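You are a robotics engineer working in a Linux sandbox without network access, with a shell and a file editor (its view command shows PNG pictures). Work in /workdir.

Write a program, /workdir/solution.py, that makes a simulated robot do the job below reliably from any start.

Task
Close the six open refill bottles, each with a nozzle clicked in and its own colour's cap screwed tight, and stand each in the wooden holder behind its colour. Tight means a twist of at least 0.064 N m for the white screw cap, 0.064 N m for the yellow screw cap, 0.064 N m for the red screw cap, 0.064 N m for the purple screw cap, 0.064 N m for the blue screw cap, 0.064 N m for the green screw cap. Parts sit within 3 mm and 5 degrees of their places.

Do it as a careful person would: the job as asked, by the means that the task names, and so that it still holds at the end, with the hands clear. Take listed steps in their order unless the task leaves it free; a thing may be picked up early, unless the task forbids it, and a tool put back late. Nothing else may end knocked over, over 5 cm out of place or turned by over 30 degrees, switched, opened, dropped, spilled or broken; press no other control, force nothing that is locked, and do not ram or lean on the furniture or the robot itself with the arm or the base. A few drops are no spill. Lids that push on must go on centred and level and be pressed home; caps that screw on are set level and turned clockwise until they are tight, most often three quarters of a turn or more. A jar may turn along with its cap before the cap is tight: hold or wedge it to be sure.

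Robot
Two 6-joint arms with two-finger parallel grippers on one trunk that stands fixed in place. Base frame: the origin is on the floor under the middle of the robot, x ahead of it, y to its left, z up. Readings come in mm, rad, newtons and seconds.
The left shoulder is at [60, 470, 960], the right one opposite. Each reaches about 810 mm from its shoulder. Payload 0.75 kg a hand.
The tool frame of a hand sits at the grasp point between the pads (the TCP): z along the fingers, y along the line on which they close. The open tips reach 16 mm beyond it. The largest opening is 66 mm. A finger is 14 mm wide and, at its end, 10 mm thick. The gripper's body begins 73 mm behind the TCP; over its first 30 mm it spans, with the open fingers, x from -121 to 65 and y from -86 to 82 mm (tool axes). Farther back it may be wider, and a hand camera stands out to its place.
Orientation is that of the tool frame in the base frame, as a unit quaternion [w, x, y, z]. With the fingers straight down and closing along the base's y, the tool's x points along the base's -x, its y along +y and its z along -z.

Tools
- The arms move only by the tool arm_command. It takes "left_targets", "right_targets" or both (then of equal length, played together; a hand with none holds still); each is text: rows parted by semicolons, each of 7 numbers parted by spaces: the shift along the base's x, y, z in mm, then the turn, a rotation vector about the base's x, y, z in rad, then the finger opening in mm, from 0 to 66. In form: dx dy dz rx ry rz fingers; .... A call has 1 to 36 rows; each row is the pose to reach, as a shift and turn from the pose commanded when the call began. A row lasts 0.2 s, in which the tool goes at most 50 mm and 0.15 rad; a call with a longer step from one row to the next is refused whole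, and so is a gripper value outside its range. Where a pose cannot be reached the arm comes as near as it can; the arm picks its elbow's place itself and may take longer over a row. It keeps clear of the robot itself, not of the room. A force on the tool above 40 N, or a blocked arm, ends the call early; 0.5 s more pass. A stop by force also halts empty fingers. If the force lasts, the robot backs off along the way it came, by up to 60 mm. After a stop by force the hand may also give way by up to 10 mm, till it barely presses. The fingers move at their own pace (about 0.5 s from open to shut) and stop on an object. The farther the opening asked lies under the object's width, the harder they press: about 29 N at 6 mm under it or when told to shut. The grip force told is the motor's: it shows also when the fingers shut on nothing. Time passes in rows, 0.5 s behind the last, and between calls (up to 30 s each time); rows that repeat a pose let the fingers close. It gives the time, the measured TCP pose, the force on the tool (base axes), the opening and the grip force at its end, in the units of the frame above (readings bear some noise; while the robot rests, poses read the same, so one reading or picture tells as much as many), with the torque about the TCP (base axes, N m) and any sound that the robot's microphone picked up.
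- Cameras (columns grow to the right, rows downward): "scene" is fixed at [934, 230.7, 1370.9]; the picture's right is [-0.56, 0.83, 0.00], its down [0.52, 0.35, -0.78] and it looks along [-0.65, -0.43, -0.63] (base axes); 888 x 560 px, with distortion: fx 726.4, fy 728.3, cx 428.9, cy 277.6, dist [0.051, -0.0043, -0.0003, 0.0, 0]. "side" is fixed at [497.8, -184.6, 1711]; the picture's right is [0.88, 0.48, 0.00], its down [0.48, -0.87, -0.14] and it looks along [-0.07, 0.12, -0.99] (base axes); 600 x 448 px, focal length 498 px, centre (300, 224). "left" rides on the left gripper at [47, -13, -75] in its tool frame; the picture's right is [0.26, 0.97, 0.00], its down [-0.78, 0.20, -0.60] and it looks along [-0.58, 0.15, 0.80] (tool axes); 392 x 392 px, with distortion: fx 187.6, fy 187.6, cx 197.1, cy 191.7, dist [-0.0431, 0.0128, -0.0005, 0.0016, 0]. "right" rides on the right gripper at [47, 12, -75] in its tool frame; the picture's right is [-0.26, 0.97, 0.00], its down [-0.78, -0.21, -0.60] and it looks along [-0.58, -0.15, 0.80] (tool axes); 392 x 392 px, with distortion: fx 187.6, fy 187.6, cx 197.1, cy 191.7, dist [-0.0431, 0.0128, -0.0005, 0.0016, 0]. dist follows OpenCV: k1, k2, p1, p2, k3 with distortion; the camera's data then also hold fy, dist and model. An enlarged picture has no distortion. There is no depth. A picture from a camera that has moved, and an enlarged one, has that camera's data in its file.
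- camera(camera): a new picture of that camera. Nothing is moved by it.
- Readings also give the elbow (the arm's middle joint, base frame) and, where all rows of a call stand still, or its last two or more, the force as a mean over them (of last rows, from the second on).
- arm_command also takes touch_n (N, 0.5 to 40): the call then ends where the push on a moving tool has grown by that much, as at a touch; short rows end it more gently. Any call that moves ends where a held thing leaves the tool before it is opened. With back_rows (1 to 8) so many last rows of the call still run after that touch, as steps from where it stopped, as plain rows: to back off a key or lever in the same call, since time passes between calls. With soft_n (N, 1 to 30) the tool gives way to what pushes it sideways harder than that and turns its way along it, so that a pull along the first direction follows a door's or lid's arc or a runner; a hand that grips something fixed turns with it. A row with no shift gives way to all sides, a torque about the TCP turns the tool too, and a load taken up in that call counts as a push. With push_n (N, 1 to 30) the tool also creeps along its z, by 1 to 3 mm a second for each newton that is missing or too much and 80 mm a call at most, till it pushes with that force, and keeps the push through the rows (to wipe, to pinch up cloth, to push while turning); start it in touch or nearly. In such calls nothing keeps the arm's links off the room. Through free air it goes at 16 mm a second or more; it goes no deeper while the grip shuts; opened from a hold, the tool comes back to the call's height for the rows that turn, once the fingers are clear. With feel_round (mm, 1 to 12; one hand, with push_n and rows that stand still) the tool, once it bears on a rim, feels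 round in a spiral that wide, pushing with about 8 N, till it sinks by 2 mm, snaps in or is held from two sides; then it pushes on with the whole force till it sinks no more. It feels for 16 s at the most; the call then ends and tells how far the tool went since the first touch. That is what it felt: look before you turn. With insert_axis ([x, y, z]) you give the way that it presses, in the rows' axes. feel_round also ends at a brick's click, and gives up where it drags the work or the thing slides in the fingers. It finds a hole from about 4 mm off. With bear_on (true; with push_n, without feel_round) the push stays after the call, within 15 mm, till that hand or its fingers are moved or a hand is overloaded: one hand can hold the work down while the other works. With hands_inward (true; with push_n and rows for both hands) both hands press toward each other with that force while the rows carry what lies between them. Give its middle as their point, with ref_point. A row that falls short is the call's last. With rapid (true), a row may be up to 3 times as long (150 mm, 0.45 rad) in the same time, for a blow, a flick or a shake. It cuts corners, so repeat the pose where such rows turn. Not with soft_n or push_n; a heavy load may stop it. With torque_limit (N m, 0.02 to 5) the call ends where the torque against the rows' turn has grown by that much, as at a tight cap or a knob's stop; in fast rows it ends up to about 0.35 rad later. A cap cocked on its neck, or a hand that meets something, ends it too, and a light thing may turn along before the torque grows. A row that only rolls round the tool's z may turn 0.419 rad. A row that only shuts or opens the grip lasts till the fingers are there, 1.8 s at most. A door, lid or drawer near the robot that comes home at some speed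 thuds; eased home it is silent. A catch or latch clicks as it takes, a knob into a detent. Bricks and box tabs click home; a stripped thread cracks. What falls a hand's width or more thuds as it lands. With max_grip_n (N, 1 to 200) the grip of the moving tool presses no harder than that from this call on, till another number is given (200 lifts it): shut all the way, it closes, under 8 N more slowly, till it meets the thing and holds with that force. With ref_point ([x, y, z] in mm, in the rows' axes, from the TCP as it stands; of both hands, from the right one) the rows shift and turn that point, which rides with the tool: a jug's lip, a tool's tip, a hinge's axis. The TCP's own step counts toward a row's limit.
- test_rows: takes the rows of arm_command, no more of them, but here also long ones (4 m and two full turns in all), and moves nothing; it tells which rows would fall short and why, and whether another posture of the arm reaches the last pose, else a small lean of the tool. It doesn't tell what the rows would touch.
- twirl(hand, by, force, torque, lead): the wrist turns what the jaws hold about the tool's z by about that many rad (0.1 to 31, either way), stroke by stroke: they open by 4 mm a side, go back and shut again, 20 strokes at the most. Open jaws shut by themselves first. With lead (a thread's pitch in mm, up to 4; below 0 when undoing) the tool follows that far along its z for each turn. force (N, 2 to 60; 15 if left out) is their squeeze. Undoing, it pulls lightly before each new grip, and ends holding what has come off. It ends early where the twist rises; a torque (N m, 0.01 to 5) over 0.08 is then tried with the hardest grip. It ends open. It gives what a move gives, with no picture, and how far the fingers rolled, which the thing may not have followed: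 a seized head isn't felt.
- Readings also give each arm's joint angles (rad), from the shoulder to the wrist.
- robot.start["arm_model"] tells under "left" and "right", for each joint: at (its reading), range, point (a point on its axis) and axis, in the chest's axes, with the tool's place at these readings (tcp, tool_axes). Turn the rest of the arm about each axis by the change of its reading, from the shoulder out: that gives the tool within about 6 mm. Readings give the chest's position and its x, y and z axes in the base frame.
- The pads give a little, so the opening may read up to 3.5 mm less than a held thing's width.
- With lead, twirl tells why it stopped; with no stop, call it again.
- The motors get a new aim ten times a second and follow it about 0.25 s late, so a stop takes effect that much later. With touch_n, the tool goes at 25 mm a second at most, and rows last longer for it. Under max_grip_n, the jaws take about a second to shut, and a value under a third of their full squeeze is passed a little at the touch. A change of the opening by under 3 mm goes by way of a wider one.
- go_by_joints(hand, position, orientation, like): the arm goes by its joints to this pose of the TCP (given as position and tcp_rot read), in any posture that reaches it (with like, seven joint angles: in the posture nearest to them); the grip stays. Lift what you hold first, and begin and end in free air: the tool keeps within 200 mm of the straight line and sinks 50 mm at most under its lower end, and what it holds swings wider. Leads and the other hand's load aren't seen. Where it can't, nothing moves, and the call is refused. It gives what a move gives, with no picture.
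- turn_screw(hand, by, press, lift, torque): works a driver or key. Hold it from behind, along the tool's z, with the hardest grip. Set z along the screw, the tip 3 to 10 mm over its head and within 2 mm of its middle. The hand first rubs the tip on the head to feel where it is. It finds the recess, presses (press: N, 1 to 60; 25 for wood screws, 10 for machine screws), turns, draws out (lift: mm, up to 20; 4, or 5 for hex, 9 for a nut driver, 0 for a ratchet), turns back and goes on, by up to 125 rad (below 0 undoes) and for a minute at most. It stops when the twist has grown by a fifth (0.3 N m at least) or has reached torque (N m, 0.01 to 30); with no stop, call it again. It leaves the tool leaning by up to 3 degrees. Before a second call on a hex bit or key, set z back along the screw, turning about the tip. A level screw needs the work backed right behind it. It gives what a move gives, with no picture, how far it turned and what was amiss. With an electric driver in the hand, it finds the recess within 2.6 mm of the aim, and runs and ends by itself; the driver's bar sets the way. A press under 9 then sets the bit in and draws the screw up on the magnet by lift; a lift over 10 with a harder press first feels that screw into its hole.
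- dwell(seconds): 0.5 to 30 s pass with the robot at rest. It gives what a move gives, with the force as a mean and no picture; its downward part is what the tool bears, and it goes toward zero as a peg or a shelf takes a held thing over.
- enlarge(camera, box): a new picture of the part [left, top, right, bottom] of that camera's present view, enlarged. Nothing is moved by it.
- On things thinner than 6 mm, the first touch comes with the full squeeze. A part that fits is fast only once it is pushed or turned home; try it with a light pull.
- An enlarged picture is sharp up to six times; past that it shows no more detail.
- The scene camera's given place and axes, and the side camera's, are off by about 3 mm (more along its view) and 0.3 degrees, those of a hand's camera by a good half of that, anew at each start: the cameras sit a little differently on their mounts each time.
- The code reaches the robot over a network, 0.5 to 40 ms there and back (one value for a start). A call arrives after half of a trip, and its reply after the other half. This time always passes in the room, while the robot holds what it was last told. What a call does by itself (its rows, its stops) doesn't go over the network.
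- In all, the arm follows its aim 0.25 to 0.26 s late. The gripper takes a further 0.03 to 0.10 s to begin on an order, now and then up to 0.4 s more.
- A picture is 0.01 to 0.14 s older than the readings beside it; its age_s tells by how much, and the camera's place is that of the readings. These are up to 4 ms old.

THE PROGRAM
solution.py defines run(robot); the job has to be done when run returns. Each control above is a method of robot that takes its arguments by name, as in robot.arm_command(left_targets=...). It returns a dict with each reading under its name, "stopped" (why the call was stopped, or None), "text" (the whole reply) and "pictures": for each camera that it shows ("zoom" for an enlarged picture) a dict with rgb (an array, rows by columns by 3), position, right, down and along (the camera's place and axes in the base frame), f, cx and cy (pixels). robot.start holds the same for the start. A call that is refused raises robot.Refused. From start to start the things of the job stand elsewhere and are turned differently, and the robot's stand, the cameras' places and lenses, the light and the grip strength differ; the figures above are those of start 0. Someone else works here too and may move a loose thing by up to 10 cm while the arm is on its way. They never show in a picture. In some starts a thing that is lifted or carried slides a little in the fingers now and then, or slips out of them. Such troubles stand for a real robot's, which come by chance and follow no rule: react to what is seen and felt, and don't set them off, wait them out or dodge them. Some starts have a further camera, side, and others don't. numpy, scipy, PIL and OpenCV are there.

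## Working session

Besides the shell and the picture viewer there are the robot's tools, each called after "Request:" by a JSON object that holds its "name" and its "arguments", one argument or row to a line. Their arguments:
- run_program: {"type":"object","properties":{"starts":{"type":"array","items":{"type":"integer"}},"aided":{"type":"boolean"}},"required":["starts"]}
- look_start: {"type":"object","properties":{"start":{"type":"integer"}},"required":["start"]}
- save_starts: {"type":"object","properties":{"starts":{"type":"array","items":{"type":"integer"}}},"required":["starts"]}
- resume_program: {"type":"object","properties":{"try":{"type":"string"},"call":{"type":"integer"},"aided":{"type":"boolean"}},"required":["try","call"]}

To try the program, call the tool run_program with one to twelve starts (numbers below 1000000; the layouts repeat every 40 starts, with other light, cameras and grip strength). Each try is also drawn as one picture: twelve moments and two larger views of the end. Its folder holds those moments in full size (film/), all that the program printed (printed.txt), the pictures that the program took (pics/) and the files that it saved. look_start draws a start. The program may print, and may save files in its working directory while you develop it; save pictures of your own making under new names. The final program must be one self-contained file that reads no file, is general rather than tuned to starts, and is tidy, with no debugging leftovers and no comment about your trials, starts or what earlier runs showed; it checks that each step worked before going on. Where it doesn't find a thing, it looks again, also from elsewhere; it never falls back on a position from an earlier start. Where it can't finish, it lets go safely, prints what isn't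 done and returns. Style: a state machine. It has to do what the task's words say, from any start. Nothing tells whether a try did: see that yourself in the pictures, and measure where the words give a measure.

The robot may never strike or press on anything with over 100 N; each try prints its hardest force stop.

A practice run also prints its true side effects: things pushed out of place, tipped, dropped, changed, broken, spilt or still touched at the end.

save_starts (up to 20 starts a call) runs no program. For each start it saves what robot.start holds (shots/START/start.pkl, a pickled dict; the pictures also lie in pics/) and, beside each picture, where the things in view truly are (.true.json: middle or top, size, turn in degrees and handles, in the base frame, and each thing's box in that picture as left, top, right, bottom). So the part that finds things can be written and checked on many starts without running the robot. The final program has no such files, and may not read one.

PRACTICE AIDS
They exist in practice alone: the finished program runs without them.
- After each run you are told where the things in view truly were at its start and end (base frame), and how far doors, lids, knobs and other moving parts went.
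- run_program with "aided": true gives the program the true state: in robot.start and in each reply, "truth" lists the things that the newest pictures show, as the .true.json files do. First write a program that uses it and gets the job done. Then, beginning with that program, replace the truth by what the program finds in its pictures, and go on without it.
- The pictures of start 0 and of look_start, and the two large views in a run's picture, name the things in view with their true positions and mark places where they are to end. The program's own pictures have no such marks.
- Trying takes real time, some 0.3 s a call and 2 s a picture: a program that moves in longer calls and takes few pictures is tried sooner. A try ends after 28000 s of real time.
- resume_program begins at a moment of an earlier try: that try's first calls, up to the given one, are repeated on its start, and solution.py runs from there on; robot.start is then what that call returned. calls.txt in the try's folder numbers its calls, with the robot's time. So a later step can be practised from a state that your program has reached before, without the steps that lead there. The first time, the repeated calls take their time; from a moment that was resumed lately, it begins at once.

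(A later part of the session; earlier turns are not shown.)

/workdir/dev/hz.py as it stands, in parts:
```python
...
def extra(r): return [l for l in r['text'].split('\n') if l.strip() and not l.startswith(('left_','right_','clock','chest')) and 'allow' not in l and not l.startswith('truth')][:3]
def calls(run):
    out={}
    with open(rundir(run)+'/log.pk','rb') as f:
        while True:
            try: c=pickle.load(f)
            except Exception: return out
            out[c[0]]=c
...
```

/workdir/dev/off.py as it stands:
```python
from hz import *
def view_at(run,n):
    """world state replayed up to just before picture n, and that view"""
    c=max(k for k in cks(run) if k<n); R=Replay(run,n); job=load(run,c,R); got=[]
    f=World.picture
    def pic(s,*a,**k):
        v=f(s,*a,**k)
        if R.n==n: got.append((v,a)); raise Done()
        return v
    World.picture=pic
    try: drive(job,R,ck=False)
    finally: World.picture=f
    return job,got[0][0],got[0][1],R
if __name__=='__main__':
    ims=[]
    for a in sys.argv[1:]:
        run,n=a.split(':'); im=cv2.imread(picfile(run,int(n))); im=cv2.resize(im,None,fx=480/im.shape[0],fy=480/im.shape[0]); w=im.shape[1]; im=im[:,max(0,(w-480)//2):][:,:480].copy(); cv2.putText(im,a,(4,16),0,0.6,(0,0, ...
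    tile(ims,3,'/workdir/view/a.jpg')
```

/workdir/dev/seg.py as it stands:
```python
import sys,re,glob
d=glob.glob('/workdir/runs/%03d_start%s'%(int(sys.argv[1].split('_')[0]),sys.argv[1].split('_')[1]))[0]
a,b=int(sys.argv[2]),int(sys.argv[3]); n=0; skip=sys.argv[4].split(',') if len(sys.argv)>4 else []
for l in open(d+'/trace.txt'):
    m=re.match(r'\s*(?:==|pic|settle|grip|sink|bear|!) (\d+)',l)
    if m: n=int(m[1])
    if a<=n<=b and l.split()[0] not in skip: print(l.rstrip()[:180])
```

Request:
{"name": "run_program", "arguments": {
  "starts": [133,137,134,135,139,140,142,143,144,146,147,148],
  "aided": true
}}

```text
start 133: the program ran to its end; ended at 1763 s after 1452 calls; force stops 0; side effects: none; picture: runs/040_start133/film.png
truly, at the start (base frame, mm): wooden bottle holder middle [629.0, -66.0, 762.0], turned -94.0 degrees; white refill bottle middle [557.0, -211.0, 785.0], turned -92.0 degrees; yellow refill bottle middle [525.0, 39.0, 785.0], turned -84.0 degrees; red refill bottle middle [549.0, -316.0, 785.0], turned -92.0 degrees; purple refill bottle middle [558.0, -41.0, 785.0], turned -48.0 degrees; blue refill bottle middle [547.0, -266.0, 785.0], turned -7.0 degrees; green refill bottle middle [545.0, -101.0, 785.0], turned -80.0 degrees; dropper nozzle middle [598.0, -256.0, 770.0], turned -93.0 degrees; white screw cap middle [475.0, -74.0, 770.0], turned -88.0 degrees; dropper nozzle middle [597.0, -290.0, 770.0], turned -93.0 degrees; yellow screw cap middle [495.0, -249.0, 770.0], turned -91.0 degrees; dropper nozzle middle [595.0, -324.0, 770.0], turned -93.0 degrees; red screw cap middle [469.0, 10.0, 770.0], turned -104.0 degrees; dropper nozzle middle [632.0, -257.0, 770.0], turned -93.0 degrees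; purple screw cap middle [503.0, -367.0, 770.0], turned 106.0 degrees; dropper nozzle middle [631.0, -291.0, 770.0], turned -93.0 degrees
truly, at the end (base frame, mm): wooden bottle holder middle [630.0, -65.0, 762.0], turned -94.0 degrees; white refill bottle middle [644.0, 47.0, 791.0], turned 41.0 degrees; yellow refill bottle middle [641.0, 1.0, 791.0], turned 123.0 degrees; red refill bottle middle [638.0, -43.0, 791.0], turned 100.0 degrees; purple refill bottle middle [635.0, -88.0, 791.0], turned -136.0 degrees; blue refill bottle middle [630.0, -134.0, 791.0], turned -151.0 degrees; green refill bottle middle [628.0, -178.0, 791.0], turned -135.0 degrees; dropper nozzle middle [644.0, 47.0, 834.0], turned 52.0 degrees; white screw cap middle [644.0, 47.0, 832.0], turned 116.0 degrees; dropper nozzle middle [638.0, -43.0, 834.0], turned 101.0 degrees; yellow screw cap middle [641.0, 1.0, 832.0], turned 165.0 degrees; dropper nozzle middle [628.0, -178.0, 833.0], turned 116.0 degrees; red screw cap middle [638.0, -43.0, 832.0], turned 149.0 degrees; dropper nozzle middle [630.0, -134.0, 834.0], turned 110.0 degrees; purple screw cap middle [635.0, -88.0, 832.0], turned -150.0 degrees; dropper nozzle middle [634.0, -88.0, 833.0], turned 114.0 degrees

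start 137: the program ran to its end; ended at 1565 s after 1295 calls; force stops 0; side effects: none; picture: runs/040_start137/film.png
truly, at the start (base frame, mm): wooden bottle holder middle [478.0, -134.0, 762.0], turned -93.0 degrees; white refill bottle middle [402.0, -230.0, 785.0], turned -109.0 degrees; yellow refill bottle middle [412.0, -26.0, 785.0], turned -90.0 degrees; red refill bottle middle [400.0, -372.0, 785.0], turned -96.0 degrees; purple refill bottle middle [389.0, -112.0, 785.0], turned -72.0 degrees; blue refill bottle middle [391.0, -303.0, 785.0], turned -101.0 degrees; green refill bottle middle [407.0, -166.0, 785.0], turned -75.0 degrees; dropper nozzle middle [454.0, -311.0, 770.0], turned -93.0 degrees; white screw cap middle [333.0, -118.0, 770.0], turned -123.0 degrees; dropper nozzle middle [452.0, -344.0, 770.0], turned -93.0 degrees; yellow screw cap middle [333.0, -276.0, 770.0], turned -94.0 degrees; dropper nozzle middle [445.0, -430.0, 756.0], turned -151.0 degrees; red screw cap middle [348.0, -50.0, 770.0], turned 55.0 degrees; dropper nozzle middle [488.0, -313.0, 770.0], turned -93.0 degrees; purple screw cap middle [348.0, -391.0, 770.0], turned 66.0 degrees; dropper nozzle middle [485.0, -347.0, 770.0], turned -93.0 degrees
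truly, at the end (base frame, mm): wooden bottle holder middle [477.0, -134.0, 762.0], turned -93.0 degrees; white refill bottle middle [490.0, -21.0, 791.0], turned -16.0 degrees; yellow refill bottle middle [488.0, -66.0, 791.0], turned -179.0 degrees; red refill bottle middle [484.0, -111.0, 791.0], turned 71.0 degrees; purple refill bottle middle [482.0, -156.0, 791.0], turned 102.0 degrees; blue refill bottle middle [479.0, -202.0, 791.0], turned 95.0 degrees; green refill bottle middle [477.0, -246.0, 791.0], turned 85.0 degrees; dropper nozzle middle [490.0, -21.0, 834.0], turned -26.0 degrees; white screw cap middle [490.0, -21.0, 832.0], turned -31.0 degrees; dropper nozzle middle [479.0, -202.0, 833.0], turned 104.0 degrees; yellow screw cap middle [488.0, -66.0, 832.0], turned -134.0 degrees; dropper nozzle middle [487.0, -66.0, 834.0], turned 79.0 degrees; red screw cap middle [484.0, -111.0, 832.0], turned -90.0 degrees; dropper nozzle middle [485.0, -111.0, 833.0], turned 67.0 degrees; purple screw cap middle [482.0, -156.0, 832.0], turned 168.0 degrees; dropper nozzle middle [477.0, -247.0, 833.0], turned 42.0 degrees

start 134: the program ran to its end; ended at 1574 s after 1308 calls; force stops 0; side effects: none; picture: runs/040_start134/film.png
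truly, at the start (base frame, mm): wooden bottle holder middle [486.0, -88.0, 762.0], turned -91.0 degrees; white refill bottle middle [414.0, -195.0, 785.0], turned -84.0 degrees; yellow refill bottle middle [399.0, 32.0, 785.0], turned -75.0 degrees; red refill bottle middle [405.0, -352.0, 785.0], turned -91.0 degrees; purple refill bottle middle [405.0, -53.0, 785.0], turned -75.0 degrees; blue refill bottle middle [400.0, -287.0, 785.0], turned 127.0 degrees; green refill bottle middle [403.0, -134.0, 785.0], turned 124.0 degrees; dropper nozzle middle [453.0, -281.0, 770.0], turned -88.0 degrees; white screw cap middle [353.0, -43.0, 770.0], turned -67.0 degrees; dropper nozzle middle [454.0, -315.0, 770.0], turned -88.0 degrees; yellow screw cap middle [361.0, -230.0, 770.0], turned -84.0 degrees; dropper nozzle middle [455.0, -349.0, 770.0], turned -88.0 degrees; red screw cap middle [343.0, 18.0, 770.0], turned -64.0 degrees; dropper nozzle middle [487.0, -280.0, 770.0], turned -88.0 degrees; purple screw cap middle [333.0, -334.0, 770.0], turned -70.0 degrees; dropper nozzle middle [488.0, -314.0, 770.0], turned -88.0 degrees
truly, at the end (base frame, mm): wooden bottle holder middle [486.0, -88.0, 762.0], turned -90.0 degrees; white refill bottle middle [493.0, 25.0, 791.0], turned -35.0 degrees; yellow refill bottle middle [493.0, -20.0, 791.0], turned 157.0 degrees; red refill bottle middle [493.0, -65.0, 791.0], turned -38.0 degrees; purple refill bottle middle [492.0, -110.0, 791.0], turned -166.0 degrees; blue refill bottle middle [492.0, -155.0, 791.0], turned 42.0 degrees; green refill bottle middle [492.0, -200.0, 791.0], turned 33.0 degrees; dropper nozzle middle [493.0, -65.0, 834.0], turned -23.0 degrees; white screw cap middle [493.0, 25.0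, 832.0], turned 114.0 degrees; dropper nozzle middle [492.0, -200.0, 833.0], turned -173.0 degrees; yellow screw cap middle [493.0, -20.0, 832.0], turned -91.0 degrees; dropper nozzle middle [493.0, -20.0, 833.0], turned -131.0 degrees; red screw cap middle [493.0, -65.0, 832.0], turned 94.0 degrees; dropper nozzle middle [492.0, -155.0, 833.0], turned -151.0 degrees; purple screw cap middle [492.0, -110.0, 832.0], turned -64.0 degrees; dropper nozzle middle [492.0, -110.0, 834.0], turned 159.0 degrees
616 Trouble: the red cap does not show where it should be.

start 135: the program ran to its end; ended at 761 s after 340 calls; force stops 0; side effects: none; picture: runs/040_start135/film.png
truly, at the start (base frame, mm): wooden bottle holder middle [571.0, -14.0, 762.0], turned -93.0 degrees; white refill bottle middle [475.0, -116.0, 785.0], turned 133.0 degrees; yellow refill bottle middle [484.0, 64.0, 785.0], turned 155.0 degrees; red refill bottle middle [483.0, -253.0, 785.0], turned -84.0 degrees; purple refill bottle middle [504.0, 10.0, 785.0], turned -85.0 degrees; blue refill bottle middle [467.0, -205.0, 785.0], turned -94.0 degrees; green refill bottle middle [482.0, -52.0, 785.0], turned -78.0 degrees; dropper nozzle middle [550.0, -219.0, 770.0], turned -91.0 degrees; white screw cap middle [445.0, 8.0, 770.0], turned -135.0 degrees; dropper nozzle middle [549.0, -253.0, 770.0], turned -91.0 degrees; yellow screw cap middle [414.0, -214.0, 770.0], turned -47.0 degrees; dropper nozzle middle [548.0, -287.0, 770.0], turned -91.0 degrees; red screw cap middle [505.0, 144.0, 770.0], turned -105.0 degrees; dropper nozzle middle [584.0, -220.0, 770.0], turned -91.0 degrees; purple screw cap middle [431.0, -294.0, 770.0], turned -74.0 degrees; dropper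 nozzle middle [583.0, -254.0, 770.0], turned -91.0 degrees
truly, at the end (base frame, mm): wooden bottle holder middle [571.0, -14.0, 762.0], turned -93.0 degrees; white refill bottle middle [475.0, -116.0, 785.0], turned 133.0 degrees; yellow refill bottle middle [483.0, 62.0, 785.0], turned 155.0 degrees; red refill bottle middle [483.0, -253.0, 785.0], turned -84.0 degrees; purple refill bottle middle [503.0, 9.0, 785.0], turned -85.0 degrees; blue refill bottle middle [467.0, -205.0, 785.0], turned -94.0 degrees; green refill bottle middle [482.0, -52.0, 785.0], turned -78.0 degrees; dropper nozzle middle [491.0, -219.0, 756.0], turned 123.0 degrees; white screw cap middle [445.0, 8.0, 770.0], turned -135.0 degrees; dropper nozzle middle [483.0, -253.0, 828.0], turned -104.0 degrees; yellow screw cap middle [414.0, -214.0, 770.0], turned -47.0 degrees; dropper nozzle middle [483.0, 62.0, 827.0], turned -114.0 degrees; red screw cap middle [505.0, 144.0, 770.0], turned -105.0 degrees; dropper nozzle middle [513.0, -167.0, 756.0], turned 150.0 degrees; purple screw cap middle [431.0, -294.0, 770.0], turned -74.0 degrees; dropper nozzle middle [503.0, 9.0, 827.0], turned -102.0 degrees
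162 Trouble: the nozzle is no longer where it was.
340 The nozzle was not found.

start 139: the program ran to its end; ended at 1719 s after 1354 calls; force stops 0; side effects: none; picture: runs/040_start139/film.png
truly, at the start (base frame, mm): wooden bottle holder middle [530.0, 62.0, 762.0], turned -91.0 degrees; white refill bottle middle [449.0, -39.0, 785.0], turned -91.0 degrees; yellow refill bottle middle [452.0, 205.0, 785.0], turned -118.0 degrees; red refill bottle middle [442.0, -178.0, 785.0], turned -135.0 degrees; purple refill bottle middle [453.0, 143.0, 785.0], turned -45.0 degrees; blue refill bottle middle [445.0, -105.0, 785.0], turned -103.0 degrees; green refill bottle middle [443.0, 15.0, 785.0], turned -41.0 degrees; dropper nozzle middle [503.0, -131.0, 770.0], turned -91.0 degrees; white screw cap middle [395.0, 112.0, 770.0], turned -94.0 degrees; dropper nozzle middle [503.0, -165.0, 770.0], turned -91.0 degrees; yellow screw cap middle [388.0, -114.0, 770.0], turned -74.0 degrees; dropper nozzle middle [502.0, -199.0, 770.0], turned -91.0 degrees; red screw cap middle [397.0, 171.0, 770.0], turned -74.0 degrees; dropper nozzle middle [537.0, -132.0, 770.0], turned -91.0 degrees; purple screw cap middle [375.0, -175.0, 770.0], turned -92.0 degrees; dropper nozzle middle [537.0, -166.0, 770.0], turned -91.0 degrees
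truly, at the end (base frame, mm): wooden bottle holder middle [530.0, 62.0, 762.0], turned -91.0 degrees; white refill bottle middle [539.0, 175.0, 791.0], turned 63.0 degrees; yellow refill bottle middle [538.0, 129.0, 791.0], turned 23.0 degrees; red refill bottle middle [537.0, 84.0, 791.0], turned 23.0 degrees; purple refill bottle middle [536.0, 39.0, 791.0], turned 40.0 degrees; blue refill bottle middle [536.0, -5.0, 791.0], turned 76.0 degrees; green refill bottle middle [534.0, -50.0, 791.0], turned -28.0 degrees; dropper nozzle middle [537.0, 84.0, 834.0], turned 65.0 degrees; white screw cap middle [539.0, 175.0, 832.0], turned 118.0 degrees; dropper nozzle middle [536.0, 39.0, 833.0], turned -54.0 degrees; yellow screw cap middle [538.0, 129.0, 832.0], turned -172.0 degrees; dropper nozzle middle [536.0, -5.0, 834.0], turned 77.0 degrees; red screw cap middle [537.0, 84.0, 832.0], turned 108.0 degrees; dropper nozzle middle [539.0, 175.0, 833.0], turned 58.0 degrees; purple screw cap middle [536.0, 39.0, 832.0], turned 78.0 degrees; dropper nozzle middle [538.0, 130.0, 834.0], turned 21.0 degrees

start 140: the program ran to its end; ended at 1551 s after 1256 calls; force stops 0; side effects: none; picture: runs/040_start140/film.png
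truly, at the start (base frame, mm): wooden bottle holder middle [541.0, -77.0, 762.0], turned -88.0 degrees; white refill bottle middle [444.0, -173.0, 785.0], turned -101.0 degrees; yellow refill bottle middle [454.0, 16.0, 785.0], turned -106.0 degrees; red refill bottle middle [429.0, -309.0, 785.0], turned -95.0 degrees; purple refill bottle middle [437.0, -49.0, 785.0], turned -85.0 degrees; blue refill bottle middle [439.0, -227.0, 785.0], turned -100.0 degrees; green refill bottle middle [434.0, -107.0, 785.0], turned -62.0 degrees; dropper nozzle middle [492.0, -295.0, 770.0], turned -93.0 degrees; white screw cap middle [391.0, -36.0, 770.0], turned -76.0 degrees; dropper nozzle middle [491.0, -329.0, 770.0], turned -93.0 degrees; yellow screw cap middle [385.0, -261.0, 770.0], turned -76.0 degrees; dropper nozzle middle [489.0, -363.0, 770.0], turned -93.0 degrees; red screw cap middle [375.0, 85.0, 770.0], turned 145.0 degrees; dropper nozzle middle [526.0, -297.0, 770.0], turned -93.0 degrees; purple screw cap middle [350.0, -327.0, 770.0], turned -94.0 degrees; dropper nozzle middle [525.0, -331.0, 770.0], turned -93.0 degrees
truly, at the end (base frame, mm): wooden bottle holder middle [542.0, -78.0, 762.0], turned -88.0 degrees; white refill bottle middle [546.0, 36.0, 791.0], turned -178.0 degrees; yellow refill bottle middle [547.0, -10.0, 791.0], turned -65.0 degrees; red refill bottle middle [548.0, -54.0, 791.0], turned -101.0 degrees; purple refill bottle middle [549.0, -99.0, 791.0], turned -161.0 degrees; blue refill bottle middle [550.0, -145.0, 791.0], turned -89.0 degrees; green refill bottle middle [552.0, -190.0, 791.0], turned -137.0 degrees; dropper nozzle middle [546.0, 36.0, 834.0], turned 180.0 degrees; white screw cap middle [546.0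, 36.0, 832.0], turned 160.0 degrees; dropper nozzle middle [549.0, -99.0, 833.0], turned -75.0 degrees; yellow screw cap middle [547.0, -10.0, 832.0], turned 26.0 degrees; dropper nozzle middle [547.0, -10.0, 833.0], turned -19.0 degrees; red screw cap middle [548.0, -54.0, 832.0], turned 30.0 degrees; dropper nozzle middle [552.0, -190.0, 834.0], turned 136.0 degrees; purple screw cap middle [549.0, -99.0, 832.0], turned -144.0 degrees; dropper nozzle middle [548.0, -54.0, 833.0], turned -134.0 degrees
1099 Trouble: the green cap does not show where it should be.

start 142: the program ran to its end; ended at 1649 s after 1320 calls; force stops 0; side effects: none; picture: runs/040_start142/film.png
truly, at the start (base frame, mm): wooden bottle holder middle [542.0, -76.0, 762.0], turned -90.0 degrees; white refill bottle middle [471.0, -188.0, 785.0], turned 37.0 degrees; yellow refill bottle middle [456.0, 13.0, 785.0], turned -67.0 degrees; red refill bottle middle [435.0, -331.0, 785.0], turned -139.0 degrees; purple refill bottle middle [456.0, -62.0, 785.0], turned -95.0 degrees; blue refill bottle middle [433.0, -257.0, 785.0], turned -96.0 degrees; green refill bottle middle [442.0, -133.0, 785.0], turned 65.0 degrees; dropper nozzle middle [499.0, -277.0, 770.0], turned -82.0 degrees; white screw cap middle [401.0, -61.0, 770.0], turned -98.0 degrees; dropper nozzle middle [504.0, -311.0, 770.0], turned -82.0 degrees; yellow screw cap middle [369.0, -226.0, 770.0], turned 75.0 degrees; dropper nozzle middle [508.0, -345.0, 770.0], turned -82.0 degrees; red screw cap middle [354.0, -42.0, 770.0], turned -82.0 degrees; dropper nozzle middle [533.0, -273.0, 770.0], turned -82.0 degrees; purple screw cap middle [357.0, -324.0, 770.0], turned -78.0 degrees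; dropper nozzle middle [537.0, -306.0, 770.0], turned -82.0 degrees
truly, at the end (base frame, mm): wooden bottle holder middle [542.0, -76.0, 762.0], turned -90.0 degrees; white refill bottle middle [548.0, 36.0, 791.0], turned -108.0 degrees; yellow refill bottle middle [548.0, -9.0, 791.0], turned 169.0 degrees; red refill bottle middle [549.0, -53.0, 791.0], turned 85.0 degrees; purple refill bottle middle [547.0, -98.0, 791.0], turned -148.0 degrees; blue refill bottle middle [548.0, -144.0, 791.0], turned 144.0 degrees; green refill bottle middle [549.0, -189.0, 791.0], turned -56.0 degrees; dropper nozzle middle [549.0, -188.0, 834.0], turned 146.0 degrees; white screw cap middle [548.0, 36.0, 832.0], turned -159.0 degrees; dropper nozzle middle [549.0, -53.0, 834.0], turned 134.0 degrees; yellow screw cap middle [548.0, -9.0, 832.0], turned -25.0 degrees; dropper nozzle middle [547.0, -98.0, 833.0], turned 179.0 degrees; red screw cap middle [549.0, -53.0, 832.0], turned -14.0 degrees; dropper nozzle middle [548.0, 36.0, 833.0], turned 125.0 degrees; purple screw cap middle [547.0, -98.0, 832.0], turned 155.0 degrees; dropper nozzle middle [548.0, -9.0, 833.0], turned 71.0 degrees
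395 Trouble: the yellow cap does not go in.

start 143: the program ran to its end; ended at 2024 s after 1687 calls; force stops 0; side effects: none; picture: runs/040_start143/film.png
truly, at the start (base frame, mm): wooden bottle holder middle [487.0, -96.0, 762.0], turned -90.0 degrees; white refill bottle middle [392.0, -160.0, 785.0], turned -88.0 degrees; yellow refill bottle middle [455.0, 86.0, 785.0], turned -101.0 degrees; red refill bottle middle [390.0, -352.0, 785.0], turned -97.0 degrees; purple refill bottle middle [410.0, 16.0, 785.0], turned -90.0 degrees; blue refill bottle middle [400.0, -237.0, 785.0], turned -118.0 degrees; green refill bottle middle [422.0, -57.0, 785.0], turned -84.0 degrees; dropper nozzle middle [445.0, -293.0, 770.0], turned -93.0 degrees; white screw cap middle [332.0, -52.0, 770.0], turned 96.0 degrees; dropper nozzle middle [444.0, -327.0, 770.0], turned -93.0 degrees; yellow screw cap middle [344.0, -234.0, 770.0], turned 127.0 degrees; dropper nozzle middle [442.0, -361.0, 770.0], turned -93.0 degrees; red screw cap middle [347.0, 92.0, 770.0], turned -59.0 degrees; dropper nozzle middle [479.0, -294.0, 770.0], turned -93.0 degrees; purple screw cap middle [305.0, -346.0, 770.0], turned -89.0 degrees; dropper nozzle middle [478.0, -328.0, 770.0], turned -93.0 degrees
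truly, at the end (base frame, mm): wooden bottle holder middle [487.0, -96.0, 762.0], turned -90.0 degrees; white refill bottle middle [492.0, -253.0, 785.0], turned -151.0 degrees; yellow refill bottle middle [493.0, -29.0, 791.0], turned -179.0 degrees; red refill bottle middle [494.0, -73.0, 791.0], turned -94.0 degrees; purple refill bottle middle [492.0, -118.0, 791.0], turned 168.0 degrees; blue refill bottle middle [493.0, -163.0, 791.0], turned -170.0 degrees; green refill bottle middle [492.0, -208.0, 791.0], turned 128.0 degrees; dropper nozzle middle [492.0, -118.0, 833.0], turned -171.0 degrees; white screw cap middle [492.0, -253.0, 826.0], turned 22.0 degrees; dropper nozzle middle [494.0, -73.0, 834.0], turned -80.0 degrees; yellow screw cap middle [493.0, -29.0, 832.0], turned -83.0 degrees; dropper nozzle middle [492.0, -254.0, 828.0], turned -128.0 degrees; red screw cap middle [494.0, -73.0, 832.0], turned 142.0 degrees; dropper nozzle middle [492.0, -208.0, 833.0], turned 110.0 degrees; purple screw cap middle [492.0, -118.0, 832.0], turned -46.0 degrees; dropper nozzle middle [493.0, -29.0, 833.0], turned -11.0 degrees
289 Trouble: the yellow cap slipped out of the fingers.
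978 Trouble: the blue bottle slipped out of the fingers.
1214 Trouble: the green bottle slipped out of the fingers.
1480 Trouble: the white bottle does not stand properly in the holder.
1522 Trouble: the white bottle does not stand properly in the holder.
1554 Trouble: the white bottle does not stand properly in the holder.
1596 Trouble: the white bottle does not stand properly in the holder.
1627 Trouble: the white bottle does not stand properly in the holder.
1655 Trouble: the white bottle does not stand properly in the holder.
1687 Trouble: the white bottle does not stand properly in the holder.

start 144: the program ran to its end; ended at 1654 s after 1355 calls; force stops 0; side effects: none; picture: runs/040_start144/film.png
truly, at the start (base frame, mm): wooden bottle holder middle [513.0, 44.0, 762.0], turned -90.0 degrees; white refill bottle middle [498.0, -144.0, 785.0], turned -72.0 degrees; yellow refill bottle middle [447.0, 118.0, 785.0], turned -96.0 degrees; red refill bottle middle [429.0, -208.0, 785.0], turned -122.0 degrees; purple refill bottle middle [428.0, 47.0, 785.0], turned -79.0 degrees; blue refill bottle middle [432.0, -82.0, 785.0], turned -178.0 degrees; green refill bottle middle [437.0, -29.0, 785.0], turned -81.0 degrees; dropper nozzle middle [483.0, -201.0, 770.0], turned -87.0 degrees; white screw cap middle [376.0, 52.0, 770.0], turned -138.0 degrees; dropper nozzle middle [485.0, -235.0, 770.0], turned -87.0 degrees; yellow screw cap middle [366.0, -163.0, 770.0], turned -97.0 degrees; dropper nozzle middle [487.0, -269.0, 770.0], turned -87.0 degrees; red screw cap middle [448.0, 199.0, 770.0], turned -112.0 degrees; dropper nozzle middle [517.0, -199.0, 770.0], turned -87.0 degrees; purple screw cap middle [369.0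, -236.0, 770.0], turned 116.0 degrees; dropper nozzle middle [519.0, -233.0, 770.0], turned -87.0 degrees
truly, at the end (base frame, mm): wooden bottle holder middle [514.0, 43.0, 762.0], turned -90.0 degrees; white refill bottle middle [521.0, 155.0, 791.0], turned -120.0 degrees; yellow refill bottle middle [520.0, 110.0, 791.0], turned -151.0 degrees; red refill bottle middle [520.0, 65.0, 791.0], turned 143.0 degrees; purple refill bottle middle [520.0, 20.0, 791.0], turned 116.0 degrees; blue refill bottle middle [520.0, -24.0, 791.0], turned 44.0 degrees; green refill bottle middle [520.0, -70.0, 791.0], turned 165.0 degrees; dropper nozzle middle [520.0, -70.0, 833.0], turned 138.0 degrees; white screw cap middle [521.0, 155.0, 832.0], turned 160.0 degrees; dropper nozzle middle [520.0, -25.0, 834.0], turned 135.0 degrees; yellow screw cap middle [520.0, 110.0, 832.0], turned 160.0 degrees; dropper nozzle middle [520.0, 19.0, 833.0], turned 84.0 degrees; red screw cap middle [520.0, 65.0, 832.0], turned -171.0 degrees; dropper nozzle middle [520.0, 65.0, 833.0], turned 166.0 degrees; purple screw cap middle [520.0, 20.0, 832.0], turned -62.0 degrees; dropper nozzle middle [520.0, 110.0, 833.0], turned -174.0 degrees

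start 146: the program ran to its end; ended at 404 s after 284 calls; force stops 0; side effects: none; picture: runs/040_start146/film.png
truly, at the start (base frame, mm): wooden bottle holder middle [542.0, -73.0, 762.0], turned -90.0 degrees; white refill bottle middle [481.0, -191.0, 785.0], turned -79.0 degrees; yellow refill bottle middle [454.0, 29.0, 785.0], turned -85.0 degrees; red refill bottle middle [445.0, -300.0, 785.0], turned -112.0 degrees; purple refill bottle middle [435.0, -58.0, 785.0], turned 122.0 degrees; blue refill bottle middle [453.0, -241.0, 785.0], turned -103.0 degrees; green refill bottle middle [433.0, -133.0, 785.0], turned -75.0 degrees; dropper nozzle middle [508.0, -267.0, 770.0], turned -96.0 degrees; white screw cap middle [383.0, -42.0, 770.0], turned -79.0 degrees; dropper nozzle middle [504.0, -301.0, 770.0], turned -96.0 degrees; yellow screw cap middle [375.0, -249.0, 770.0], turned -122.0 degrees; dropper nozzle middle [501.0, -335.0, 770.0], turned -96.0 degrees; red screw cap middle [388.0, 38.0, 770.0], turned -75.0 degrees; dropper nozzle middle [542.0, -270.0, 770.0], turned -96.0 degrees; purple screw cap middle [388.0, -335.0, 770.0], turned -117.0 degrees; dropper nozzle middle [538.0, -304.0, 770.0], turned -96.0 degrees
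truly, at the end (base frame, mm): wooden bottle holder middle [542.0, -73.0, 762.0], turned -90.0 degrees; white refill bottle middle [481.0, -192.0, 785.0], turned -79.0 degrees; yellow refill bottle middle [455.0, 29.0, 785.0], turned -85.0 degrees; red refill bottle middle [444.0, -300.0, 785.0], turned -112.0 degrees; purple refill bottle middle [435.0, -56.0, 785.0], turned 122.0 degrees; blue refill bottle middle [453.0, -241.0, 785.0], turned -103.0 degrees; green refill bottle middle [433.0, -133.0, 785.0], turned -75.0 degrees; dropper nozzle middle [481.0, -192.0, 828.0], turned -112.0 degrees; white screw cap middle [383.0, -42.0, 770.0], turned -79.0 degrees; dropper nozzle middle [444.0, -300.0, 827.0], turned -36.0 degrees; yellow screw cap middle [375.0, -249.0, 770.0], turned -122.0 degrees; dropper nozzle middle [436.0, -56.0, 828.0], turned -11.0 degrees; red screw cap middle [388.0, 38.0, 770.0], turned -75.0 degrees; dropper nozzle middle [535.0, -272.0, 770.0], turned -94.0 degrees; purple screw cap middle [388.0, -335.0, 770.0], turned -117.0 degrees; dropper nozzle middle [532.0, -306.0, 770.0], turned -94.0 degrees
134 Trouble: the nozzle does not show where it should be.
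212 Trouble: the nozzle does not show where it should be.
221 Trouble: the nozzle does not show where it should be.
230 Trouble: the nozzle does not show where it should be.
239 Trouble: the nozzle does not show where it should be.
248 Trouble: the nozzle does not show where it should be.
257 Trouble: the nozzle does not show where it should be.
266 Trouble: the nozzle does not show where it should be.
275 Trouble: the nozzle does not show where it should be.
284 Trouble: the nozzle does not show where it should be.

start 147: the program ran to its end; ended at 1653 s after 1320 calls; force stops 0; side effects: none; picture: runs/040_start147/film.png
truly, at the start (base frame, mm): wooden bottle holder middle [426.0, 58.0, 762.0], turned -90.0 degrees; white refill bottle middle [351.0, -41.0, 785.0], turned -170.0 degrees; yellow refill bottle middle [359.0, 156.0, 785.0], turned -61.0 degrees; red refill bottle middle [357.0, -209.0, 785.0], turned -12.0 degrees; purple refill bottle middle [355.0, 89.0, 785.0], turned -83.0 degrees; blue refill bottle middle [350.0, -116.0, 785.0], turned -119.0 degrees; green refill bottle middle [355.0, 22.0, 785.0], turned -90.0 degrees; dropper nozzle middle [408.0, -151.0, 770.0], turned -88.0 degrees; white screw cap middle [278.0, 106.0, 770.0], turned 168.0 degrees; dropper nozzle middle [409.0, -185.0, 770.0], turned -88.0 degrees; yellow screw cap middle [273.0, -108.0, 770.0], turned -78.0 degrees; dropper nozzle middle [410.0, -219.0, 770.0], turned -88.0 degrees; red screw cap middle [370.0, 275.0, 770.0], turned -55.0 degrees; dropper nozzle middle [442.0, -150.0, 770.0], turned -88.0 degrees; purple screw cap middle [258.0, -178.0, 770.0], turned -72.0 degrees; dropper nozzle middle [443.0, -184.0, 770.0],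 turned -88.0 degrees
truly, at the end (base frame, mm): wooden bottle holder middle [426.0, 58.0, 762.0], turned -90.0 degrees; white refill bottle middle [432.0, 170.0, 791.0], turned 66.0 degrees; yellow refill bottle middle [433.0, 126.0, 791.0], turned 161.0 degrees; red refill bottle middle [432.0, 80.0, 791.0], turned -134.0 degrees; purple refill bottle middle [433.0, 35.0, 791.0], turned -176.0 degrees; blue refill bottle middle [433.0, -10.0, 791.0], turned 20.0 degrees; green refill bottle middle [433.0, -54.0, 791.0], turned 165.0 degrees; white screw cap middle [432.0, 170.0, 832.0], turned 152.0 degrees; dropper nozzle middle [433.0, -54.0, 833.0], turned 168.0 degrees; yellow screw cap middle [433.0, 126.0, 832.0], turned 13.0 degrees; dropper nozzle middle [432.0, 79.0, 834.0], turned -58.0 degrees; red screw cap middle [432.0, 80.0, 832.0], turned 159.0 degrees; dropper nozzle middle [432.0, 170.0, 833.0], turned 158.0 degrees; purple screw cap middle [433.0, 35.0, 832.0], turned 110.0 degrees; dropper nozzle middle [433.0, 126.0, 833.0], turned 83.0 degrees; blue screw cap middle [433.0, -10.0, 832.0], turned -141.0 degrees
191 Trouble: the yellow bottle does not show where it should be.
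202 Trouble: the yellow bottle does not show where it should be.
922 Trouble: the yellow bottle does not show where it should be.
935 Trouble: the yellow bottle does not show where it should be.
948 Trouble: the yellow bottle does not show where it should be.

start 148: the program ran to its end; ended at 1572 s after 1274 calls; force stops 0; side effects: none; picture: runs/040_start148/film.png
truly, at the start (base frame, mm): wooden bottle holder middle [474.0, -63.0, 762.0], turned -83.0 degrees; white refill bottle middle [379.0, -181.0, 785.0], turned -100.0 degrees; yellow refill bottle middle [377.0, 50.0, 785.0], turned 85.0 degrees; red refill bottle middle [366.0, -346.0, 785.0], turned -94.0 degrees; purple refill bottle middle [394.0, -28.0, 785.0], turned -99.0 degrees; blue refill bottle middle [402.0, -272.0, 785.0], turned -107.0 degrees; green refill bottle middle [367.0, -80.0, 785.0], turned -79.0 degrees; dropper nozzle middle [453.0, -274.0, 770.0], turned -90.0 degrees; white screw cap middle [311.0, -51.0, 770.0], turned -91.0 degrees; dropper nozzle middle [453.0, -308.0, 770.0], turned -90.0 degrees; yellow screw cap middle [308.0, -235.0, 770.0], turned -86.0 degrees; dropper nozzle middle [453.0, -342.0, 770.0], turned -90.0 degrees; red screw cap middle [313.0, 34.0, 770.0], turned -114.0 degrees; dropper nozzle middle [487.0, -274.0, 770.0], turned -90.0 degrees; purple screw cap middle [314.0, -317.0, 770.0], turned 29.0 degrees; dropper nozzle middle [487.0, -308.0, 770.0], turned -90.0 degrees
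truly, at the end (base frame, mm): wooden bottle holder middle [474.0, -63.0, 762.0], turned -83.0 degrees; white refill bottle middle [467.0, 49.0, 791.0], turned -91.0 degrees; yellow refill bottle middle [473.0, 6.0, 791.0], turned -6.0 degrees; red refill bottle middle [477.0, -39.0, 791.0], turned 135.0 degrees; purple refill bottle middle [482.0, -84.0, 791.0], turned -150.0 degrees; blue refill bottle middle [488.0, -128.0, 791.0], turned -33.0 degrees; green refill bottle middle [494.0, -174.0, 791.0], turned -150.0 degrees; dropper nozzle middle [494.0, -174.0, 833.0], turned 15.0 degrees; white screw cap middle [467.0, 49.0, 832.0], turned 39.0 degrees; dropper nozzle middle [482.0, -84.0, 833.0], turned -177.0 degrees; yellow screw cap middle [473.0, 6.0, 832.0], turned -105.0 degrees; dropper nozzle middle [473.0, 6.0, 833.0], turned 141.0 degrees; red screw cap middle [477.0, -39.0, 832.0], turned -172.0 degrees; dropper nozzle middle [477.0, -39.0, 833.0], turned 160.0 degrees; purple screw cap middle [482.0, -84.0, 832.0], turned 108.0 degrees; dropper nozzle middle [467.0, 49.0, 834.0], turned 98.0 degrees
```

```bash
cd /workdir && python3 dev/seg.py 040_135 100 345 sink,settle,bear | cut -c1-230 | head -110
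```

```text
   ! 103 None ['heard: snap']
   grip 106 30.0 w 30.4 0.2
    pic 109 right f423 yB56 gB84~ pB52 bC56~
    pic 109 scene f3634 H72~ yB89 gB84~ pB79 bC59 wC65
   peer pB:[3.9 1.4 0.0]t0/0
== 109 plan_nozzle ('yellow', 'nozzle') t=145 real=409 cpu=61
== 109 take ('yellow', 'nozzle') t=145 real=417 cpu=62
  take nozzle right at [ 544. -289.  755.] tilt 32 q [0.15 0.69 1.62 0.82 0.74 1.53] cost 4.3
    pic 112 right f188 H73~ rB87 gB65~ bB86 wB78 yC81 gC73 bC93~ wC43~ N76 N79 N72
    pic 114 scene f2664 rB65 bB81 wB74~ yC73 gC38~ pC54 N88 N85 N88 N81
    pic 114 scene f2664 rB65 bB81 wB74~ yC73 gC64~ pC54 N88 N85 N88 N81
    pic 116 right f729 N53~ N91
   peer N:[3.2 1.8 -0.1]t0/0
    pic 118 right f576 N64~ N77
   peer N:[3.2 1.8 -0.1]t0/0
   grip 120 0 w 10.4 33.0
== 120 deliver ('yellow', 'nozzle') t=160 real=445 cpu=66
  put nozzle to yellow bottle [481.  62. 812.]
    pic 122 right f429 rB79 bB82~ N0 N0 N0 N55~
    pic 126 right f188 H61 rC78 N63~
    pic 128 scene f1919 H75 yB89 gB74~ pB74~ rC64~ bC63~ wC75 N64~
    pic 130 right f185 H45 rC78 N63~
    pic 138 right f451 rC87 N73~
    pic 138 scene f3841 H85~ yB12 pB55~ wC66 N61~
    pic 138 scene f3841 H85~ yB88 pB55~ wC66 N64~
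   peer N:[3.1 2.2 0.5]t2/1 yB:[3.7 2.1 -0.1]t0/0 local [-5.74 -0.08 28.33] [30.53  0.4 ]
    pic 142 right f437 pB92~ rC84 N85~
    pic 142 scene f3862 H83~ yB88 pB64~ wC61 N77~
   peer N:[3.1 1.7 0.3]t1/0 yB:[3.7 2.1 -0.1]t0/0 local [-5.59 -0.1  28.19] [30.37  0.65]
   ! 147 None ['heard: snap']
   grip 151 30.0 w 29.4 0.0
    pic 154 right f442 yB58 rC64 wC62~
    pic 154 scene f3467 H82~ yB90 pB58~ wC54
   peer yB:[3.9 1.7 -0.1]t0/0
== 154 plan_nozzle ('blue', 'nozzle') t=199 real=540 cpu=74
== 154 take ('blue', 'nozzle') t=199 real=545 cpu=76
  take nozzle right at [ 544. -221.  755.] tilt 0 q [0.46 0.91 1.06 0.03 1.19 1.58] cost 3.4
    pic 158 right f188 rB86 bB91 yC94 pC82 N0 N0 N0
    pic 160 scene f2545 H83~ rB65 gB76~ bB81 wB82 yC77 gC53 pC58 N0 N0 N0
    pic 162 right f288 rB71 bB70 pC42~ N0 N0 N0
    pic 162 right f288 rB69 bB71 pC49~ N0 N0 N0
PRINT Trouble: the nozzle is no longer where it was.
== 162 recover ('blue', 'nozzle') t=216 real=570 cpu=79
== 162 search ('blue', 'nozzle') t=216 real=570 cpu=79
    pic 164 scene f2161 H80~ rB72 gB81 bB85 wB83 yC79 gC68 bC66~ pC57 N0 N0 N0
    pic 164 scene f2161 H80~ rB73 gB82 bB85 wB83 yC79 gC71 bC64~ pC58 N82 N79 N74
    pic 166 scene f4565 H85~ gB80~ bB89~ wB87 yC78~ gC42~ bC70~ N92 N81
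    pic 166 scene f4565 H85~ gB80~ bB89~ wB87 yC78~ gC60~ bC70~ N92 N82
    pic 168 scene f4570 rB69 bB81 N95 N66
    pic 170 scene f4560 rB85~ bB82 wB82 yC72 gC49 pC61 N93 N79 N68
    pic 172 right f802 H69~ rB85~ bB76 gC78~ N91 N80
    pic 174 scene f4565 H85~ gB80~ bB88~ wB87 yC82~ gC66~ bC66~ N95 N80
    pic 176 right f801 rB62~ N75
    pic 178 scene f4570 rB67 bB80 N95 N77
    pic 182 right f794 rB67 bB87~ wB71~ pC70~ N100~ N72
    pic 184 scene f4550 rB85~ bB85 wB83 yC66 gC59 pC56 N8 N79 N77
    pic 184 scene f4550 rB85~ bB85 wB83 yC66 gC59 pC56 N50 N79 N78
    pic 186 right f467 rB65 bB79 N81 N70
    pic 188 right f487 H69~ rB85~ N75
    pic 190 right f472 H66~ rB85 bB77 N100 N85
    pic 192 scene f2257 H87~ rB71 bB87 wB83 yC71~ gC49~ pC61~ N77 N76
    pic 194 scene f2246 H83~ rB71 bB85 wB80 yC82 gC66 pC64 N75 N70
    pic 194 scene f2246 H83~ rB70 bB85 wB80 yC79 gC66 pC64 N81 N75 N70
    pic 196 scene f4560 rB84~ bB83 wB83 yC72 gC60 pC62 N95 N80 N75
    pic 200 right f811 rB63 bB86~ pC78~ N91~ N72
    pic 202 scene f4560 rB88~ bB84 wB83 yC73 gC61 pC60 N0 N80 N76
    pic 202 scene f4560 rB87~ bB84 wB83 yC73 gC61 pC60 N0 N80 N76
    pic 204 scene f2039 H81 rB73 gB79 bB89 pB69 wB88 gC64~ bC58 pC41~ wC79~ N80 N73
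    pic 206 scene f2027 H81 rB68 yB0~ gB79 bB85 pB71 wB87 yC82 gC67 bC73 pC62 wC84~ N77 N68
    pic 206 scene f2027 H81 rB69 yB0~ gB79 bB85 pB71 wB87 yC81 gC68 bC73 pC61 wC84~ N80 N77 N71
    pic 208 scene f4560 rB85~ bB86 wB84 yC72 gC61 pC62 N95 N81 N74
    pic 216 scene f2272 H88~ N77
    pic 218 scene f2060 H82~ pB60~ N73
    pic 220 scene f2228 rB69 gB0~ bB85 wB78 yC76 gC68 pC65 N77 N75
    pic 220 scene f2228 rB69 gB0~ bB86 wB78 yC76 gC69 pC65 N85 N77 N73
    pic 222 scene f4560 rB85~ bB83 wB83 yC73 gC65 pC63 N93 N79 N74
    pic 230 scene f2010 H85~ rB66 yB0~ gB79 bB85 pB68 wB84 yC82 gC73 bC71 pC68 wC91 N78 N78
    pic 230 scene f2010 H85~ rB68 yB0~ gB79 bB85 pB68 wB84 yC83 gC72 bC71 pC68 wC91 N85 N78 N78
    pic 232 scene f4560 rB85~ bB82 wB83 yC74 gC66 pC63 N93 N79 N74
    pic 240 scene f2478 rB68 bB77~ pC57 N68
    pic 242 scene f2458 rB72 bB78~ pC59 N73
    pic 244 scene f1824 H83 yB86 gB82 bB86~ pB70 wB86 rC60~ bC69~ wC77 N78
    pic 246 scene f1808 H82 yB82 gB81 bB86~ pB73 wB86 rC62~ yC68~ gC81 bC75 wC77 N81
    pic 248 scene f2492 N74
    pic 250 scene f2445 rB74 bB78 yC76~ pC63 N72
    pic 252 scene f1840 H81 yB83 gB79 pB75 wB80 wC66~ N76
    pic 254 scene f1798 H79 yB85 gB84 bB84~ pB72 wB80 rC76~ yC63~ gC77 bC73 wC77 N80
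    pic 256 scene f2226 bB89~ wB100~ yC79 gC66 pC56
    pic 258 scene f2009 rB72~ gB92~ bB84 wB82~ yC82 gC72 bC69 pC69 wC89
    pic 260 scene f1612 H84 yB87 gB74 pB64 rC82 bC68 wC81
    pic 262 scene f2434 yC87~ pC60
    pic 264 scene f1599 H82 yB85 gB77 pB73 rC77 bC80 wC78
    pic 266 scene f1793 yB100~ gB94~ bB83~ wB82 yC56~ gC79 bC76 wC74
    pic 268 scene f1624 H83 yB83 gB76 pB74 rC80 bC69 wC79
    pic 270 scene f1580 H76 yB80 gB80 pB70 rC77 bC77 wC74
    pic 272 scene f1578 yB76 gB82 pB85~ bC74 wC77
    pic 274 scene f1396 H81 yB83 gB82 pB73 wB92 rC85 gC84 bC82 wC78 N76
    pic 276 scene f1386 H80 yB83 gB83 pB75 wB90 rC84 gC82 bC86 wC80 N78
    pic 278 scene f1405 H78 yB84 gB85 pB74 wB90 rC85 gC77 bC74 wC82 N78
    pic 280 scene f1369 H70 yB83 gB85 pB74 wB80 rC87 gC77 bC82 wC81 N80
    pic 282 scene f1363 yB78 gB84 pB77 wB82 rC87~ yC74~ gC88 bC84 wC79 N82
    pic 284 scene f1176 H66 rB85~ yB81 gB82 bB85 pB75 wB86 rC86 yC86 gC81 bC78 pC58~ wC81 N86 N86~
    pic 286 scene f1168 H65 rB84~ yB83 gB82 bB87 pB75 wB84 rC82 yC91 gC88 bC79 pC65~ wC83 N84 N80
    pic 288 scene f1186 H67 rB84~ yB80 gB81 bB87 pB77 wB83 rC88 yC87 gC79 bC84 pC65~ wC79 N86 N94~
    pic 290 scene f1156 H60 rB82~ yB85 gB83 bB84 pB80 wB83 rC84 yC86 gC79 bC81 pC59 wC83 N81 N83
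    pic 292 scene f1149 H65~ rB83~ yB81 gB82 bB83 pB84 wB79 rC89 yC85 gC79 bC81 pC64 wC82 N87 N86
    pic 294 right f470 N70
    pic 296 right f466 H81~ pC91 N57~ N77
    pic 298 right f484 H80~ N100~
    pic 300 right f467 H65~ rB82 bB80 yC79~ gC71 bC79 N79
```

View /workdir/runs/040_start135/film.png

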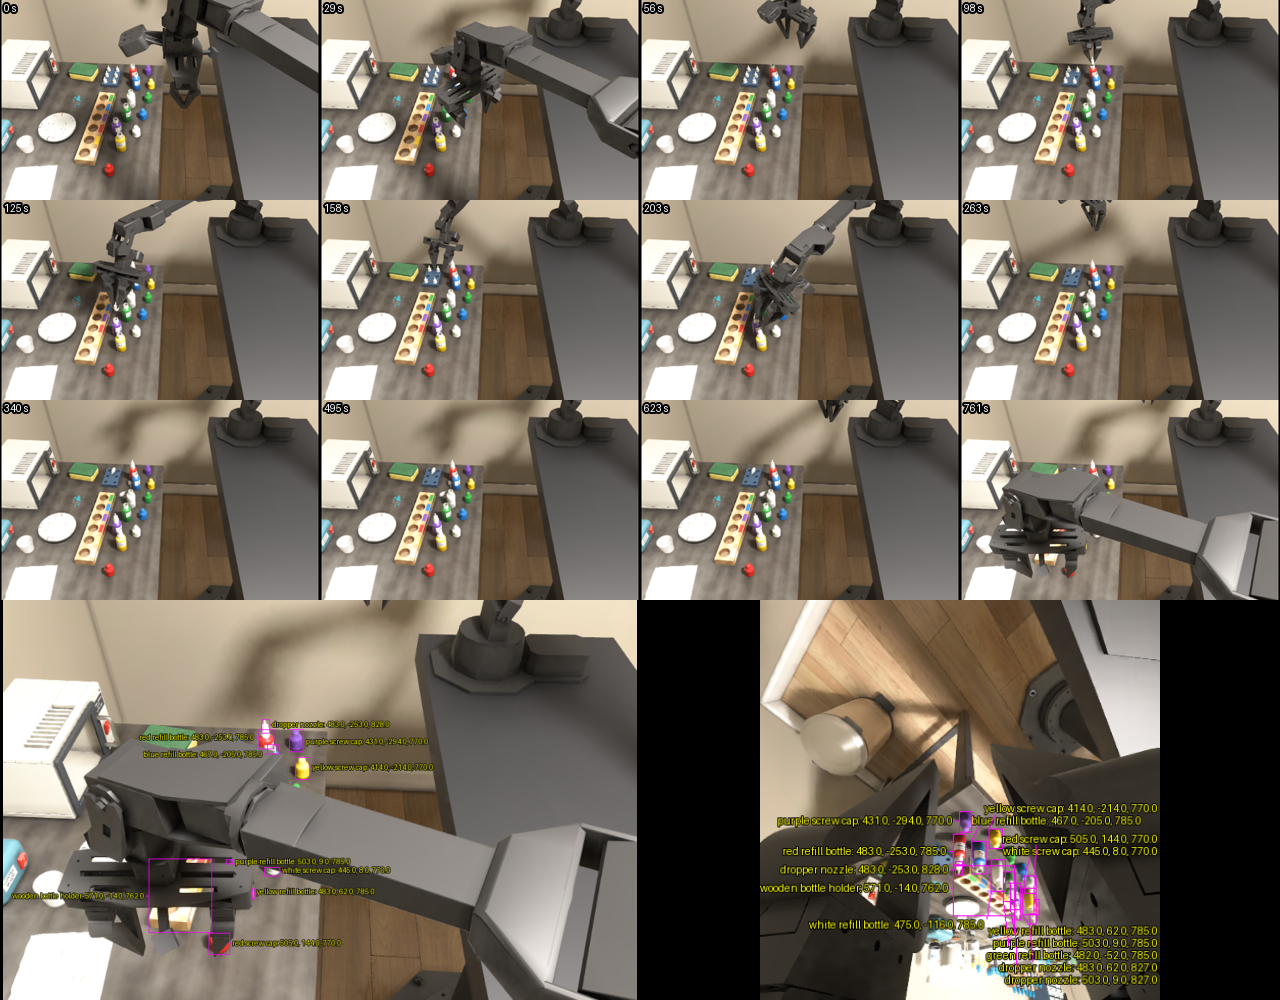

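```bash
cd /workdir/dev && python3 off.py 040_135:114 040_135:116 040_135:118 040_135:122 040_135:164 040_135:170; python3 - <<'E'
from hz import *
c=calls('040_135')
for n in range(110,127):
    k=c[n]; r=k[3]
    if 'right_position' in r: print(n,k[1],r['clock'],r['right_position'],r['right_force'],r['right_moment'],r['right_grip_width'],r['right_grasp_force'],extra(r), len(k[2].get('right_targets','').split(';')))
    else: print(n,k[1],[(x['centre'],x['tilt'],x['yaw']) for x in r.get('truth',[]) if 'nozzle' in x['name']])
print(c[121][2])
E
```

```text
110 arm_command 149.4 [500.6, -2.6, 877.6] [0.0, 1.0, -1.5] [0.07, -0.04, -0.03] 30.4 0.0 [] 1
111 arm_command 151.8 [552.8, -299.0, 877.4] [4.1, 0.2, -0.5] [-0.03, 0.05, 0.03] 30.4 0.1 [] 9
112 camera [([547.0, -219.0, 770.0], 0, -91.0), ([483.0, -253.0, 828.0], 2, -104.0), ([546.0, -287.0, 770.0], 0, -91.0), ([581.0, -220.0, 770.0], 0, -91.0), ([503.0, 9.0, 827.0], 1, -102.0)]
113 dwell 153.8 [552.1, -298.7, 878.5] [2.5, -0.3, -0.8] [0.0, 0.02, 0.03] 30.4 0.1 [] 1
114 enlarge [([547.0, -219.0, 770.0], 0, -91.0), ([483.0, -253.0, 828.0], 2, -104.0), ([546.0, -287.0, 770.0], 0, -91.0), ([581.0, -220.0, 770.0], 0, -91.0), ([503.0, 9.0, 827.0], 1, -102.0)]
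115 arm_command 157.2 [544.1, -295.2, 807.9] [1.4, 0.7, 0.4] [0.0, 0.04, 0.05] 30.4 0.0 [] 3
116 enlarge [([547.0, -219.0, 770.0], 0, -91.0), ([483.0, -253.0, 828.0], 2, -104.0), ([546.0, -287.0, 770.0], 0, -91.0), ([581.0, -220.0, 770.0], 0, -91.0), ([503.0, 9.0, 827.0], 1, -102.0)]
117 arm_command 158.2 [544.8, -296.5, 783.1] [-2.5, -1.8, 2.0] [0.03, -0.08, 0.02] 30.4 0.1 [] 1
118 enlarge [([547.0, -219.0, 770.0], 0, -91.0), ([483.0, -253.0, 828.0], 2, -104.0), ([546.0, -287.0, 770.0], 0, -91.0), ([581.0, -220.0, 770.0], 0, -91.0), ([503.0, 9.0, 827.0], 1, -102.0)]
119 arm_command 159.2 [546.3, -296.7, 783.1] [-2.3, 0.0, 2.7] [-0.02, -0.12, -0.05] 30.4 0.1 [] 1
120 arm_command 160.1 [547.9, -297.7, 784.7] [-3.4, -0.4, 5.9] [0.0, -0.09, -0.02] 10.4 33.0 [] 1
121 arm_command 161.7 [545.4, -299.0, 887.9] [-0.5, 0.7, -2.1] [0.03, -0.05, -0.05] 10.4 32.9 [] 5
122 enlarge [([494.0, -218.0, 756.0], 98, 37.0), ([483.0, -253.0, 828.0], 2, -104.0), ([546.0, -288.0, 874.0], 2, -78.0), ([522.0, -173.0, 756.0], 98, 158.0), ([503.0, 9.0, 827.0], 1, -102.0)]
123 arm_command 163.2 [546.1, -298.6, 892.4] [0.1, -0.4, -1.8] [-0.01, -0.06, -0.03] 10.4 33.0 [] 1
124 arm_command 171.2 [538.6, -89.1, 890.7] [-3.4, -3.2, 1.5] [-0.02, 0.05, 0.01] 10.4 33.0 [] 36
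125 arm_command 176.2 [478.9, 53.5, 892.1] [-3.7, -5.3, -0.1] [-0.1, 0.04, -0.03] 10.4 32.4 [] 22
126 camera [([491.0, -219.0, 756.0], 98, 123.0), ([483.0, -253.0, 828.0], 2, -104.0), ([484.0, 65.0, 883.0], 2, -114.0), ([513.0, -167.0, 756.0], 98, 150.0), ([503.0, 9.0, 827.0], 1, -102.0)]
{'right_targets': '2.34953 0.34655 21.35977 0.00218 -0.01439 -0.00012 0.00000; 3.80714 0.35798 42.62118 0.00328 -0.02859 -0.00080 0.00000; 2.74432 0.27447 69.51527 0.00351 -0.02827 -0.00015 0.00000; 1.67904 0.19545 96.42203 0.00374 -0.02799 0.00060 0.00000; 0.60718 0.11765 123.33960 0.00396 -0.02775 0.00146 0.00000'}
```

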